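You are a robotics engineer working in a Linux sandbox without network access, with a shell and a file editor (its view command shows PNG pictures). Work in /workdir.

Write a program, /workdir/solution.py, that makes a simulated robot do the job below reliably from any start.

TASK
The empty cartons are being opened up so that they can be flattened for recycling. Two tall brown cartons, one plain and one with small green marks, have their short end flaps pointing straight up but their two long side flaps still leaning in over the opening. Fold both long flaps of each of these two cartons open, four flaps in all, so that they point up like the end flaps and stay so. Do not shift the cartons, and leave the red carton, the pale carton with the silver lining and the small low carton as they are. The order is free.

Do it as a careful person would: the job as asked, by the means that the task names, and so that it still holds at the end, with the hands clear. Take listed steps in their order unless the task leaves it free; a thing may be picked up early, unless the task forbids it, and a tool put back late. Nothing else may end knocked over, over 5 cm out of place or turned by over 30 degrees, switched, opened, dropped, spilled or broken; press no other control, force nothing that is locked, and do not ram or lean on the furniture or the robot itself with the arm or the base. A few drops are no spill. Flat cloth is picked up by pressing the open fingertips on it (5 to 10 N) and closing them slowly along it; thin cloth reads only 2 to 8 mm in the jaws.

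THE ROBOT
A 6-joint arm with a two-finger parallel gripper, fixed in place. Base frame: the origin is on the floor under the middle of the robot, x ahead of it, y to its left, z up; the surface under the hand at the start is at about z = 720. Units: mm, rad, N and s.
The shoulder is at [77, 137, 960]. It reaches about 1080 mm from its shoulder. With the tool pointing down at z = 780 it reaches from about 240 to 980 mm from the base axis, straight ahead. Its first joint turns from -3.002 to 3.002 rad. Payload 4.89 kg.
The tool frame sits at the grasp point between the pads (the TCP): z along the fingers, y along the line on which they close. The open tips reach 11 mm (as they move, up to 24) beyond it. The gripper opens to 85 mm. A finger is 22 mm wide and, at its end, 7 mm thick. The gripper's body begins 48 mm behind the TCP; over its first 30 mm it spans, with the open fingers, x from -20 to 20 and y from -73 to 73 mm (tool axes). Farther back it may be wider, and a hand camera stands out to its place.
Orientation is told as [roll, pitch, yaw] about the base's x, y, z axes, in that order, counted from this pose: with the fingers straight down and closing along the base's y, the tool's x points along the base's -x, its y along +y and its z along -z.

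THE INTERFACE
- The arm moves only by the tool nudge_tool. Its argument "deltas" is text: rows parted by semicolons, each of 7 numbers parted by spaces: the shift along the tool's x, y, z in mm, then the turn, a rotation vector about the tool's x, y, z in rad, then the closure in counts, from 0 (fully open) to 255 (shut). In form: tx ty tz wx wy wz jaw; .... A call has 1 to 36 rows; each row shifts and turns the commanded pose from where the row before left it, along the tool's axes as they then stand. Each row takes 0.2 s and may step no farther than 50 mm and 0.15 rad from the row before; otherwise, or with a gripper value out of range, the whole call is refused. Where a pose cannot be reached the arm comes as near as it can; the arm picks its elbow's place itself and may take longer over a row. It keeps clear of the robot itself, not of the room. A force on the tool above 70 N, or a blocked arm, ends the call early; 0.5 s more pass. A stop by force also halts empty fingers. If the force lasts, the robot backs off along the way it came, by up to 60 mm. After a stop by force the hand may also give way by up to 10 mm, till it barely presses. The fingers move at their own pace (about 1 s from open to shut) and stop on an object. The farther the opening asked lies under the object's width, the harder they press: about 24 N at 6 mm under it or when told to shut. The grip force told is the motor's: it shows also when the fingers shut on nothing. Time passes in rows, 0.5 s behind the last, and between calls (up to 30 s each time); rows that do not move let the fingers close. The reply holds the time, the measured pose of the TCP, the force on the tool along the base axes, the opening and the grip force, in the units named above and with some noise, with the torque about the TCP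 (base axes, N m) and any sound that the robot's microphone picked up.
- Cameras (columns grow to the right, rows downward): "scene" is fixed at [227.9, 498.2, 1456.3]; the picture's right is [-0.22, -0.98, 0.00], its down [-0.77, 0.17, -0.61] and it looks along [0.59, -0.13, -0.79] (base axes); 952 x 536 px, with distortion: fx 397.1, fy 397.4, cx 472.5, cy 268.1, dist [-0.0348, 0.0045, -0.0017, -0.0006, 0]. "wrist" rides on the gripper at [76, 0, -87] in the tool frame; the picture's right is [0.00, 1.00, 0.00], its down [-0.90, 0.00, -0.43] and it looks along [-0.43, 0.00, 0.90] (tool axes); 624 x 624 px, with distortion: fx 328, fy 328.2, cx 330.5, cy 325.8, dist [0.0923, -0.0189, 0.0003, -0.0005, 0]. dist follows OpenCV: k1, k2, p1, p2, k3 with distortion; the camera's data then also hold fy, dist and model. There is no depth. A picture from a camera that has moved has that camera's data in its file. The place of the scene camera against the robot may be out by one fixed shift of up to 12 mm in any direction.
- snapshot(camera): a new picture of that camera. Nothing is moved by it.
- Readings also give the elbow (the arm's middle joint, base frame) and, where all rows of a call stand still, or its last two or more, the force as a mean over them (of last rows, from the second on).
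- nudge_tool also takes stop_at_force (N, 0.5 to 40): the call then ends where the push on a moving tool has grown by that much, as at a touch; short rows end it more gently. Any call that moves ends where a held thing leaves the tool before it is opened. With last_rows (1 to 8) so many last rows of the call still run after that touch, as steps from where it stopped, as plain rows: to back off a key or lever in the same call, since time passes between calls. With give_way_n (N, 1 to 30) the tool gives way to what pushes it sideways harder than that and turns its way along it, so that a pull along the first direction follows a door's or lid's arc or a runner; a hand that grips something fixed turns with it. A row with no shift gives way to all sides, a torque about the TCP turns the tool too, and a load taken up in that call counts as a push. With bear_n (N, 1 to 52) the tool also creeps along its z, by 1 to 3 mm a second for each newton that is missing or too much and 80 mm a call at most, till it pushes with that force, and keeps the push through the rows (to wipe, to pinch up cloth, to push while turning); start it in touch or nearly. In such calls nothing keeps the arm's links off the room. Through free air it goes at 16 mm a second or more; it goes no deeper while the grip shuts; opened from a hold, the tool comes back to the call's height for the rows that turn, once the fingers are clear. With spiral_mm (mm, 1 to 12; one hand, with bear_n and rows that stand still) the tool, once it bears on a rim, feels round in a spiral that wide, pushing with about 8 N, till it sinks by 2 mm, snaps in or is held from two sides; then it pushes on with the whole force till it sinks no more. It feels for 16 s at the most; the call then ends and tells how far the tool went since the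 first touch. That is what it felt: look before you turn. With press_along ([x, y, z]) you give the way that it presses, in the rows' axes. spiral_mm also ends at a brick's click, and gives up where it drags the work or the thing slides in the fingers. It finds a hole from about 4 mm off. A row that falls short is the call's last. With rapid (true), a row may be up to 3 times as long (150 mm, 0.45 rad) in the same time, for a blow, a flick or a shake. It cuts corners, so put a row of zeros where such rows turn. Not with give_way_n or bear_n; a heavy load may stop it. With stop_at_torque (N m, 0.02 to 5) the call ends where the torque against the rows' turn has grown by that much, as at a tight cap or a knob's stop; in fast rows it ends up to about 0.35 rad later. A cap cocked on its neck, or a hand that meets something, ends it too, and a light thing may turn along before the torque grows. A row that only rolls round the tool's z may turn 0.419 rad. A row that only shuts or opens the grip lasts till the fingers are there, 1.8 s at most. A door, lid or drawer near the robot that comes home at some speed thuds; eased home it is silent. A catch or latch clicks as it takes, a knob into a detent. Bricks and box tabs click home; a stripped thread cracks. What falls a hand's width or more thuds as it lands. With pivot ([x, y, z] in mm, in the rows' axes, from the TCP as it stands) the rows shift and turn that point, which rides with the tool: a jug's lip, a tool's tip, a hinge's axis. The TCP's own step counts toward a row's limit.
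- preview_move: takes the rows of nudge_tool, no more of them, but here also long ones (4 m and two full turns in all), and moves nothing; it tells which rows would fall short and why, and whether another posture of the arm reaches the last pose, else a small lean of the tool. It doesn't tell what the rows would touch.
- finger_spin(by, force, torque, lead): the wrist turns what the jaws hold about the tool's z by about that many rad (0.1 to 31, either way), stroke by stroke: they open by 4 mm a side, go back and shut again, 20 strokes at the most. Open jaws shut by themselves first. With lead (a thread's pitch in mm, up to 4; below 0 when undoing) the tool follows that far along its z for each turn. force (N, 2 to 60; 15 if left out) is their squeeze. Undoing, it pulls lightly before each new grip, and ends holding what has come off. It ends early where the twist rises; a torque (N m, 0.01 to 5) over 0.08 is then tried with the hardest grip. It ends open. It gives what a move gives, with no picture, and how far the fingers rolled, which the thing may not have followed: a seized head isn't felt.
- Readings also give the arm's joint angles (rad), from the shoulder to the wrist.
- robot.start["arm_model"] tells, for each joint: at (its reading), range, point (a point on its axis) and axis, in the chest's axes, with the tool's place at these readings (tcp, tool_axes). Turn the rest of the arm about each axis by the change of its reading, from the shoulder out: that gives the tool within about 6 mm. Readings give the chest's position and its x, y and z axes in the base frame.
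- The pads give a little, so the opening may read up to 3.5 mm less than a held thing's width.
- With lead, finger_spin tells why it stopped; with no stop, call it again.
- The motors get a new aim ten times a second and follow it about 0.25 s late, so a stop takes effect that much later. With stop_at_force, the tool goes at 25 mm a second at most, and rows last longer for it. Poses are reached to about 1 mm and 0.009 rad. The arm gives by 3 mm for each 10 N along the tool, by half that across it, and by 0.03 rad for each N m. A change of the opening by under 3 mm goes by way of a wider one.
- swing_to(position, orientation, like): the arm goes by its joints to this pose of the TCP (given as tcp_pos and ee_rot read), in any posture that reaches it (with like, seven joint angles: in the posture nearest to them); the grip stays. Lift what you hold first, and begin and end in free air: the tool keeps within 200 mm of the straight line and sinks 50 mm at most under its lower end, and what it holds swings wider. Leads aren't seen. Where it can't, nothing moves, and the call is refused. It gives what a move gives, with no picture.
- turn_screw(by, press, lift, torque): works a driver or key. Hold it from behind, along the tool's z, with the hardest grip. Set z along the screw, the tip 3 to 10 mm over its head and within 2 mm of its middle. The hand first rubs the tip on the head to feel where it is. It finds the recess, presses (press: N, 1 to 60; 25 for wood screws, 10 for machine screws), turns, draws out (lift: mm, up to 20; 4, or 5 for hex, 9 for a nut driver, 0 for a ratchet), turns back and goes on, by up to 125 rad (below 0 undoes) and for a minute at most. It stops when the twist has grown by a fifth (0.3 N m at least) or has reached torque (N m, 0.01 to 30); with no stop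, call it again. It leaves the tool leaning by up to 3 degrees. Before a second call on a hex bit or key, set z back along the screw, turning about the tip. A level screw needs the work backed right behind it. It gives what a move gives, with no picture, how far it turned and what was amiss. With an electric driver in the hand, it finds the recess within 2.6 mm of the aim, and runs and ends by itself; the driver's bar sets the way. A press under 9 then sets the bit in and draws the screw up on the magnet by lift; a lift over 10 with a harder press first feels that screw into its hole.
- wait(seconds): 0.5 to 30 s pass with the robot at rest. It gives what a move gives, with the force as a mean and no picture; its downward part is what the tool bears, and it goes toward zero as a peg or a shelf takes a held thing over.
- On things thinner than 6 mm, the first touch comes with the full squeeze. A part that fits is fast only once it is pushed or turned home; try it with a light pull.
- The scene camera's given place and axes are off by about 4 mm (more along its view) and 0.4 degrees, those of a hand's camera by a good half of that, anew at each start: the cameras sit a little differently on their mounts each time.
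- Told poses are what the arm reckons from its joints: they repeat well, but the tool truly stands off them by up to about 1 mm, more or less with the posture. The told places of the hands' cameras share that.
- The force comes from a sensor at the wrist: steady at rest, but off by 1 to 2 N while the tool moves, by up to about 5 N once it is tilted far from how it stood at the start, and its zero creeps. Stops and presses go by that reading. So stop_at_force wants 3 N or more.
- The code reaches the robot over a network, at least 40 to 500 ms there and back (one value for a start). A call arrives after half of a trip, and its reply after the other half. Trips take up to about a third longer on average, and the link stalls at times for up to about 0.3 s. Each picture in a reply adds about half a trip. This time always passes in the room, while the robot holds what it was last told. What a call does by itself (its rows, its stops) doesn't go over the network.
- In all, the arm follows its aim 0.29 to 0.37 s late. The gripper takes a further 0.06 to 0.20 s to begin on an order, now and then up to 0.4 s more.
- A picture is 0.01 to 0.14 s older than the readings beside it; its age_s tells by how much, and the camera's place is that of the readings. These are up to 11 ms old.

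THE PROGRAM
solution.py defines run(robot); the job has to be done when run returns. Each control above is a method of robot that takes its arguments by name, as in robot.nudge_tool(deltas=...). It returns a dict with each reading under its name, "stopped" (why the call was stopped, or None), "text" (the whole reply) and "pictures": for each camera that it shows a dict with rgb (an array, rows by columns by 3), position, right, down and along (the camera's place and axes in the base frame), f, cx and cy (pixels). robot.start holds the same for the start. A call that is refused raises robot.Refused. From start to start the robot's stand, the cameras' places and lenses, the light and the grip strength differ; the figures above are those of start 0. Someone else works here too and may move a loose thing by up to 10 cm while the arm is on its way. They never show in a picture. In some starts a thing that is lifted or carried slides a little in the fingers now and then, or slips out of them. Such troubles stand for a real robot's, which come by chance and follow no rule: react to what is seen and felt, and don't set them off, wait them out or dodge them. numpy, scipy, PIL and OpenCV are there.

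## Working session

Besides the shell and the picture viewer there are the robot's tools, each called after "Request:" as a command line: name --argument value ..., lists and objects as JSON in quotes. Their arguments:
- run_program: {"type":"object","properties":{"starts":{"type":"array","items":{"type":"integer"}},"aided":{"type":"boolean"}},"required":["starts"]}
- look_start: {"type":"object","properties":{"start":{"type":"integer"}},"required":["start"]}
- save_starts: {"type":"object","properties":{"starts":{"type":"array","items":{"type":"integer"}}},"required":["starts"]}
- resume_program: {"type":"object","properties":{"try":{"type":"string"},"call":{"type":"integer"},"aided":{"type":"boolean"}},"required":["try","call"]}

Start 0 reads:
time: 0.0
tcp_pos: [600.2, 66.6, 1154.0]
ee_rot: [0.0, 0.0, 0.0]
wrist_force: [0.0, 0.0, 0.0]
moment: [0.0, 0.0, 0.0]
width: 85.2
grip_force: 0.1
joint angles: [-0.126, 0.084, 0.0, 1.454, 1.539, 1.571, -0.126]
elbow: [96.0, 1.9, 1383.0]
chest position: [0.0, -0.1, 959.9]
chest axes: [[1.0, 0.0, 0.0], [0.0, 1.0, 0.0], [0.0, 0.0, 1.0]]
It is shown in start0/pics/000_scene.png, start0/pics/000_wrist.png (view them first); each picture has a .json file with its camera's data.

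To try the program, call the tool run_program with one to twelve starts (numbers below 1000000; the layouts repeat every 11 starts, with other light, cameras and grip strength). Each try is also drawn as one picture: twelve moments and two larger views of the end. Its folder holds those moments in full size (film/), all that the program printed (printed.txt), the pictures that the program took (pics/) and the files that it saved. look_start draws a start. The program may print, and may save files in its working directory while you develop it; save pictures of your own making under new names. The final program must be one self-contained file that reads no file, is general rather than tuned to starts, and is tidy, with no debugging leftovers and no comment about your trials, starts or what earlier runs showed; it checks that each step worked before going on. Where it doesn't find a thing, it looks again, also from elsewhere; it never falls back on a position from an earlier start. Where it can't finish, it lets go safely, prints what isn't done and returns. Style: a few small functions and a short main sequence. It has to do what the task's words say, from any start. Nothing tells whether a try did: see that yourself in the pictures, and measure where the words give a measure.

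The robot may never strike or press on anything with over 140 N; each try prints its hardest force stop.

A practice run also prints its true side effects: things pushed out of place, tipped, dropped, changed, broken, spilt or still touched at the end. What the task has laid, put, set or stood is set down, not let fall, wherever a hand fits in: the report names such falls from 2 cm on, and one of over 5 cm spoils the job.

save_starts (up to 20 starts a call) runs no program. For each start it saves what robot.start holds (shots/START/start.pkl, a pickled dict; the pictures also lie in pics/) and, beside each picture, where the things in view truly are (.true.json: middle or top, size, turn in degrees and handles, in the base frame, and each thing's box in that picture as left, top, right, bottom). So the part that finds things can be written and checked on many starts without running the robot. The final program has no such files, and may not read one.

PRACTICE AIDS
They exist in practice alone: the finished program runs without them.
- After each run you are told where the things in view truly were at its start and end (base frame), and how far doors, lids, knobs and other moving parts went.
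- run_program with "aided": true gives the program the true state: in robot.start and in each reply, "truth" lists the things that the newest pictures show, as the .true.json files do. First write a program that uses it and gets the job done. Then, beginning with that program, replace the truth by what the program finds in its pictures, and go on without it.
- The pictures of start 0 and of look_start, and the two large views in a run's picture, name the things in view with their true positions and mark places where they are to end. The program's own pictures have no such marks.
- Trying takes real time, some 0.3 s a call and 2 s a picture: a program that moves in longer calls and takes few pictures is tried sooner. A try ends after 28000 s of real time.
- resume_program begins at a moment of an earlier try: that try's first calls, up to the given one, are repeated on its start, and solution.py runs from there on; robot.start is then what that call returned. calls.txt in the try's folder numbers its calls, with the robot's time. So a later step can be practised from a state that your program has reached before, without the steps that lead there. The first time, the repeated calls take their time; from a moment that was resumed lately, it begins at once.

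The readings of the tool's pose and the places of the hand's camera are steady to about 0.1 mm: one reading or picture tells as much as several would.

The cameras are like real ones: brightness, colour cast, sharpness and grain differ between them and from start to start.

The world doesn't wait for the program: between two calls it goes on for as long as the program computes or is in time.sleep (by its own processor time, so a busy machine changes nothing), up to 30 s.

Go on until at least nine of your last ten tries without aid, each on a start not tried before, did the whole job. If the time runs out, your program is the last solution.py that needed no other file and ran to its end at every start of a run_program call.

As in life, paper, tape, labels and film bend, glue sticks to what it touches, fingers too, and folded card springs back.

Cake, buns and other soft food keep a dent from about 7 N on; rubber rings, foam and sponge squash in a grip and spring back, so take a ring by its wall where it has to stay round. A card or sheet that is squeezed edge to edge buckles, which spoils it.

```bash
cd /workdir; ls -laR . | head -50; cat start0/pics/*.json
```

```text
.:
total 16
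drwxr-xr-x  4 agent agent 4096 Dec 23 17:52 .
drwxr-xr-x 22 root  root  4096 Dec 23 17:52 ..
drwxr-xr-x  2 agent agent 4096 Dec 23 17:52 pics
drwxr-xr-x  3 agent agent 4096 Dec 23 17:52 start0

./pics:
total 8
drwxr-xr-x 2 agent agent 4096 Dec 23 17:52 .
drwxr-xr-x 4 agent agent 4096 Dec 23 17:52 ..

./start0:
total 12
drwxr-xr-x 3 agent agent 4096 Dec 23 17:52 .
drwxr-xr-x 4 agent agent 4096 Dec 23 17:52 ..
drwxr-xr-x 2 agent agent 4096 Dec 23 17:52 pics

./start0/pics:
total 1048
drwxr-xr-x 2 agent agent   4096 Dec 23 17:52 .
drwxr-xr-x 3 agent agent   4096 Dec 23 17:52 ..
-rw-r--r-- 1 agent agent    277 Jan  1  1970 000_scene.json
-rw-r--r-- 1 agent agent 628475 Jan  1  1970 000_scene.png
-rw-r--r-- 1 agent agent    272 Jan  1  1970 000_wrist.json
-rw-r--r-- 1 agent agent 424416 Jan  1  1970 000_wrist.png
{"position": [227.9, 498.2, 1456.3], "right": [-0.2181, -0.9759, 0.0], "down": [-0.7737, 0.1729, -0.6095], "along": [0.5948, -0.1329, -0.7928], "f": 397.1, "cx": 472.5, "cy": 268.1, "fy": 397.4, "dist": [-0.0348, 0.0045, -0.0017, -0.0006, 0], "model": "radial", "age_s": 0.125}{"position": [524.8, 66.1, 1240.5], "right": [-0.0015, 1.0, -0.0004], "down": [0.9026, 0.0015, 0.4304], "along": [0.4304, 0.0003, -0.9026], "f": 328.0, "cx": 330.5, "cy": 325.8, "fy": 328.2, "dist": [0.0923, -0.0189, 0.0003, -0.0005, 0], "model": "radial", "age_s": 0.104}
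```

View /workdir/start0/pics/000_scene.png

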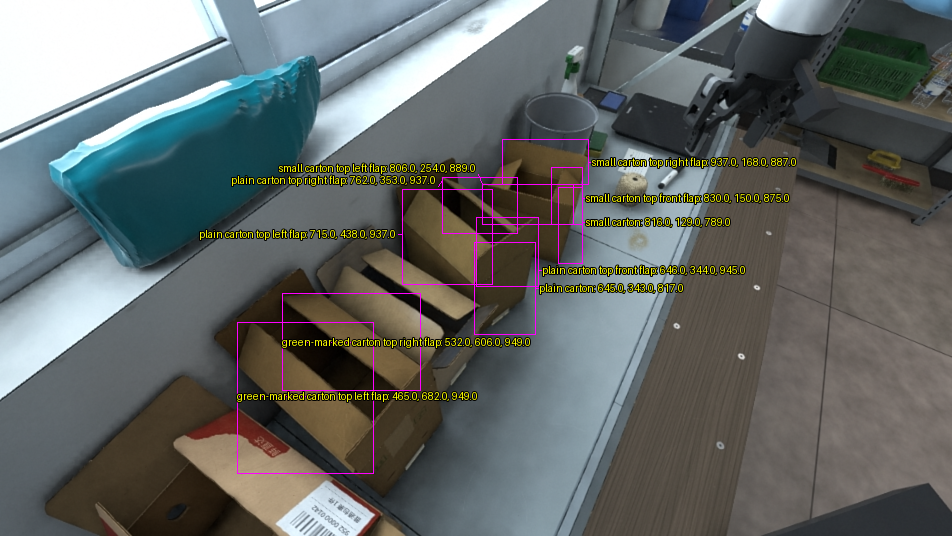

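View /workdir/start0/pics/000_wrist.png

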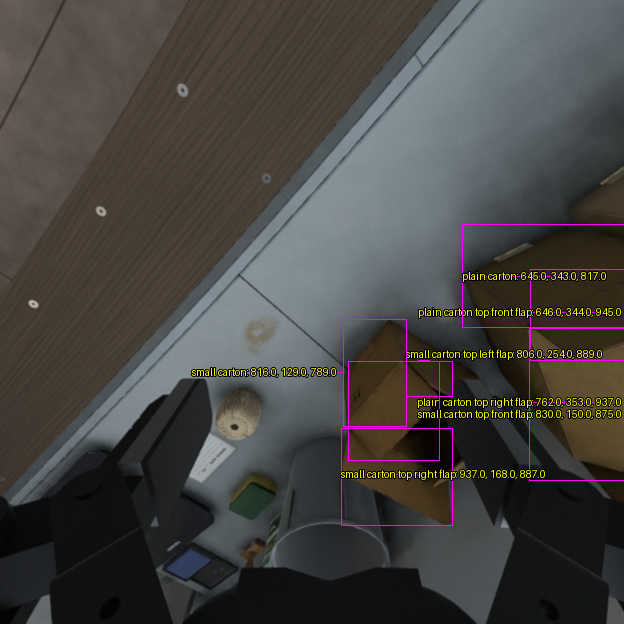

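Request:
save_starts --starts '[0,1,2,3,4,5,6,7,8,9,10,11,12,13,14,15,16,17,18,19]'

```text
shots/0: start.pkl, pics/000_scene.true.json, pics/000_wrist.true.json
shots/1: start.pkl, pics/000_scene.true.json, pics/000_wrist.true.json
shots/2: start.pkl, pics/000_scene.true.json, pics/000_wrist.true.json
shots/3: start.pkl, pics/000_scene.true.json, pics/000_wrist.true.json
shots/4: start.pkl, pics/000_scene.true.json, pics/000_wrist.true.json
shots/5: start.pkl, pics/000_scene.true.json, pics/000_wrist.true.json
shots/6: start.pkl, pics/000_scene.true.json, pics/000_wrist.true.json
shots/7: start.pkl, pics/000_scene.true.json, pics/000_wrist.true.json
shots/8: start.pkl, pics/000_scene.true.json, pics/000_wrist.true.json
shots/9: start.pkl, pics/000_scene.true.json, pics/000_wrist.true.json
shots/10: start.pkl, pics/000_scene.true.json, pics/000_wrist.true.json
shots/11: start.pkl, pics/000_scene.true.json, pics/000_wrist.true.json
shots/12: start.pkl, pics/000_scene.true.json, pics/000_wrist.true.json
shots/13: start.pkl, pics/000_scene.true.json, pics/000_wrist.true.json
shots/14: start.pkl, pics/000_scene.true.json, pics/000_wrist.true.json
shots/15: start.pkl, pics/000_scene.true.json, pics/000_wrist.true.json
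shots/16: start.pkl, pics/000_scene.true.json, pics/000_wrist.true.json
shots/17: start.pkl, pics/000_scene.true.json, pics/000_wrist.true.json
shots/18: start.pkl, pics/000_scene.true.json, pics/000_wrist.true.json
shots/19: start.pkl, pics/000_scene.true.json, pics/000_wrist.true.json
```

```bash
cd /workdir; ls -R shots | head -40; nproc; free -g; python3 -c "import cv2, scipy, numpy, sys; print(cv2.__version__, scipy.__version__, numpy.__version__, sys.version)"; pip list 2>/dev/null
```

```text
shots:
0
1
10
11
12
13
14
15
16
17
18
19
2
3
4
5
6
7
8
9

shots/0:
pics
start.pkl

shots/0/pics:
000_scene.json
000_scene.png
000_scene.true.json
000_wrist.json
000_wrist.png
000_wrist.true.json

shots/1:
pics
start.pkl

shots/1/pics:
000_scene.json
2
               total        used        free      shared  buff/cache   available
Mem:               3           0           3           0           0           3
Swap:              0           0           0
4.12.0 1.16.1 2.3.5 3.13.15 (main, Aug  5 2026, 12:25:43) [GCC 15.3.0]
```

```bash
cd /workdir; cat shots/0/pics/000_scene.true.json; echo; cat shots/0/pics/000_wrist.true.json; echo; python3 -c "
import pickle
s=pickle.load(open('shots/0/start.pkl','rb'))
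for k,v in s.items():
    if k=='pictures':
        for c,p in v.items(): print(c,{a:(b if a!='rgb' else b.shape) for a,b in p.items()})
    else: print(k,v)
"
```

```text
{"time_s": 0.0, "things": [{"name": "plain carton top left flap", "centre": [715.0, 438.0, 937.0], "handles": [[724.0, 422.0, 955.0]], "moves": "turns", "axis": [0.87, 0.48, 0.0], "pivot": [703.0, 460.0, 911.0], "now": 45.0, "shut_open": [90.0, 0.0], "box": [402, 189, 492, 284]}, {"name": "plain carton top right flap", "centre": [762.0, 353.0, 937.0], "handles": [[754.0, 368.0, 955.0]], "moves": "turns", "axis": [-0.87, -0.48, 0.0], "pivot": [775.0, 330.0, 911.0], "now": 45.0, "shut_open": [90.0, 0.0], "box": [442, 177, 517, 233]}, {"name": "green-marked carton top left flap", "centre": [465.0, 682.0, 949.0], "handles": [[477.0, 668.0, 967.0]], "moves": "turns", "axis": [0.75, 0.66, 0.0], "pivot": [447.0, 703.0, 921.0], "now": 45.0, "shut_open": [90.0, 0.0], "box": [237, 322, 373, 473]}, {"name": "green-marked carton top right flap", "centre": [532.0, 606.0, 949.0], "handles": [[520.0, 620.0, 967.0]], "moves": "turns", "axis": [-0.75, -0.66, 0.0], "pivot": [550.0, 586.0, 921.0], "now": 45.0, "shut_open": [90.0, 0.0], "box": [282, 293, 420, 390]}, {"name": "plain carton top front flap", "centre": [646.0, 344.0, 945.0], "handles": [[646.0, 344.0, 969.0]], "moves": "turns", "axis": [-0.48, 0.87, 0.0], "pivot": [645.0, 343.0, 908.0], "now": 1.5, "shut_open": [90.0, 0.0], "box": [476, 217, 538, 286]}, {"name": "small carton top front flap", "centre": [830.0, 150.0, 875.0], "handles": [[838.0, 164.0, 889.0]], "moves": "turns", "axis": [-0.84, 0.54, 0.0], "pivot": [816.0, 129.0, 852.0], "now": 48.0, "shut_open": [90.0, 0.0], "box": [551, 167, 582, 224]}, {"name": "small carton top left flap", "centre": [806.0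, 254.0, 889.0], "handles": [[802.0, 256.0, 910.0]], "moves": "turns", "axis": [0.54, 0.84, 0.0], "pivot": [812.0, 250.0, 855.0], "now": -12.0, "shut_open": [90.0, 0.0], "box": [482, 184, 573, 224]}, {"name": "small carton", "centre": [816.0, 129.0, 789.0], "size": [135.0, 3.0, 126.0], "yaw": -33.0, "tilt": 0, "foot_top_z": [725.0, 852.0], "box": [558, 187, 582, 263]}, {"name": "plain carton", "centre": [645.0, 343.0, 817.0], "size": [146.0, 3.0, 182.0], "yaw": -61.0, "tilt": 0, "foot_top_z": [725.0, 908.0], "box": [474, 242, 535, 334]}, {"name": "small carton top right flap", "centre": [937.0, 168.0, 887.0], "handles": [[944.0, 164.0, 908.0]], "moves": "turns", "axis": [-0.54, -0.84, 0.0], "pivot": [928.0, 175.0, 855.0], "now": -20.0, "shut_open": [90.0, 0.0], "box": [502, 139, 588, 184]}]}
{"time_s": 0.0, "things": [{"name": "plain carton top left flap", "centre": [715.0, 438.0, 937.0], "handles": [[724.0, 422.0, 955.0]], "moves": "turns", "axis": [0.87, 0.48, 0.0], "pivot": [703.0, 460.0, 911.0], "now": 45.0, "shut_open": [90.0, 0.0]}, {"name": "plain carton top right flap", "centre": [762.0, 353.0, 937.0], "handles": [[754.0, 368.0, 955.0]], "moves": "turns", "axis": [-0.87, -0.48, 0.0], "pivot": [775.0, 330.0, 911.0], "now": 45.0, "shut_open": [90.0, 0.0], "box": [529, 328, 657, 480]}, {"name": "green-marked carton top left flap", "centre": [465.0, 682.0, 949.0], "handles": [[477.0, 668.0, 967.0]], "moves": "turns", "axis": [0.75, 0.66, 0.0], "pivot": [447.0, 703.0, 921.0], "now": 45.0, "shut_open": [90.0, 0.0]}, {"name": "green-marked carton top right flap", "centre": [532.0, 606.0, 949.0], "handles": [[520.0, 620.0, 967.0]], "moves": "turns", "axis": [-0.75, -0.66, 0.0], "pivot": [550.0, 586.0, 921.0], "now": 45.0, "shut_open": [90.0, 0.0]}, {"name": "plain carton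 top front flap", "centre": [646.0, 344.0, 945.0], "handles": [[646.0, 344.0, 969.0]], "moves": "turns", "axis": [-0.48, 0.87, 0.0], "pivot": [645.0, 343.0, 908.0], "now": 1.5, "shut_open": [90.0, 0.0], "box": [530, 269, 661, 360]}, {"name": "small carton top front flap", "centre": [830.0, 150.0, 875.0], "handles": [[838.0, 164.0, 889.0]], "moves": "turns", "axis": [-0.84, 0.54, 0.0], "pivot": [816.0, 129.0, 852.0], "now": 48.0, "shut_open": [90.0, 0.0], "box": [348, 361, 439, 460]}, {"name": "small carton top left flap", "centre": [806.0, 254.0, 889.0], "handles": [[802.0, 256.0, 910.0]], "moves": "turns", "axis": [0.54, 0.84, 0.0], "pivot": [812.0, 250.0, 855.0], "now": -12.0, "shut_open": [90.0, 0.0], "box": [406, 361, 452, 396]}, {"name": "small carton", "centre": [816.0, 129.0, 789.0], "size": [135.0, 3.0, 126.0], "yaw": -33.0, "tilt": 0, "foot_top_z": [725.0, 852.0], "box": [343, 319, 406, 426]}, {"name": "plain carton", "centre": [645.0, 343.0, 817.0], "size": [146.0, 3.0, 182.0], "yaw": -61.0, "tilt": 0, "foot_top_z": [725.0, 908.0], "box": [462, 224, 662, 327]}, {"name": "small carton top right flap", "centre": [937.0, 168.0, 887.0], "handles": [[944.0, 164.0, 908.0]], "moves": "turns", "axis": [-0.54, -0.84, 0.0], "pivot": [928.0, 175.0, 855.0], "now": -20.0, "shut_open": [90.0, 0.0], "box": [341, 428, 452, 525]}]}
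stopped None
text time: 0.0
tcp_pos: [600.2, 66.6, 1154.0]
ee_rot: [0.0, 0.0, 0.0]
wrist_force: [0.0, 0.0, 0.0]
moment: [0.0, 0.0, 0.0]
width: 85.2
grip_force: 0.1
joint angles: [-0.126, 0.084, 0.0, 1.454, 1.539, 1.571, -0.126]
elbow: [96.0, 1.9, 1383.0]
chest position: [0.0, -0.1, 959.9]
chest axes: [[1.0, 0.0, 0.0], [0.0, 1.0, 0.0], [0.0, 0.0, 1.0]]
time 0.0
tcp_pos [600.2, 66.6, 1154.0]
ee_rot [0.0, 0.0, 0.0]
wrist_force [0.0, 0.0, 0.0]
moment [0.0, 0.0, 0.0]
width 85.2
grip_force 0.1
joint angles [-0.126, 0.084, 0.0, 1.454, 1.539, 1.571, -0.126]
elbow [96.0, 1.9, 1383.0]
chest position [0.0, -0.1, 959.9]
chest axes [[1.0, 0.0, 0.0], [0.0, 1.0, 0.0], [0.0, 0.0, 1.0]]
scene {'position': array([ 227.9,  498.2, 1456.3]), 'right': array([-0.2181, -0.9759,  0.    ]), 'down': array([-0.7737,  0.1729, -0.6095]), 'along': array([ 0.5948, -0.1329, -0.7928]), 'f': 397.1, 'cx': 472.5, 'cy': 268.1, 'fy': 397.4, 'dist': array([-0.0348,  0.0045, -0.0017, -0.0006,  0.    ]), 'model': 'radial', 'age_s': 0.125, 'rgb': (536, 952, 3)}
wrist {'position': array([ 524.8,   66.1, 1240.5]), 'right': array([-1.5e-03,  1.0e+00, -4.0e-04]), 'down': array([0.9026, 0.0015, 0.4304]), 'along': array([ 4.304e-01,  3.000e-04, -9.026e-01]), 'f': 328.0, 'cx': 330.5, 'cy': 325.8, 'fy': 328.2, 'dist': array([ 0.0923, -0.0189,  0.0003, -0.0005,  0.    ]), 'model': 'radial', 'age_s': 0.104, 'rgb': (624, 624, 3)}
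arm_model {'at': [-0.12584, 0.0843, 0.0, 1.45438, 1.53921, 1.5708, -0.12619], 'range': [[-2.96706, 2.96706], [-1.65806, 1.95477], [0.0, 0.0], [0.03491, 2.86234], [-1.15192, 4.76475], [-2.96706, 2.96706], [-3.05433, 3.05433]], 'point': [[60.0, 0.0, 0.0], [77.3, 136.9, 0.0], [77.3, 136.9, 0.0], [96.4, 2.5, 423.5], [485.1, -46.7, 436.1], [501.0, 79.3, 436.1], [600.3, 66.7, 336.1]], 'axis': [[0.0, 0.0, 1.0], [0.1255, 0.9921, 0.0], [0.0, 0.0, 0.0], [0.1255, 0.9921, 0.0], [-0.1255, -0.9921, 0.0], [-0.9921, 0.1255, -0.0006], [0.0006, 0.0, -1.0]], 'slides': [False, False, False, False, False, False, False], 'tcp': [600.4, 66.7, 194.1], 'tool_axes': [[-1.0, -0.0002, -0.0006], [-0.0002, 1.0, 0.0], [0.0006, 0.0, -1.0]]}
```

```bash
cd /workdir; python3 -c "
import cv2, numpy as np
ims=[cv2.imread(f'shots/{i}/pics/000_scene.png') for i in range(12)]
print([i.shape for i in ims])
ims=[cv2.resize(i,(952,536)) for i in ims]
for k in range(2):
    cv2.imwrite(f'pics/m{k}.png',np.vstack([np.hstack(ims[6*k+2*r:6*k+2*r+2]) for r in range(3)]))
"
```

```text
[(536, 952, 3), (536, 952, 3), (536, 952, 3), (536, 952, 3), (536, 952, 3), (536, 952, 3), (536, 952, 3), (536, 952, 3), (536, 952, 3), (536, 952, 3), (536, 952, 3), (536, 952, 3)]
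```

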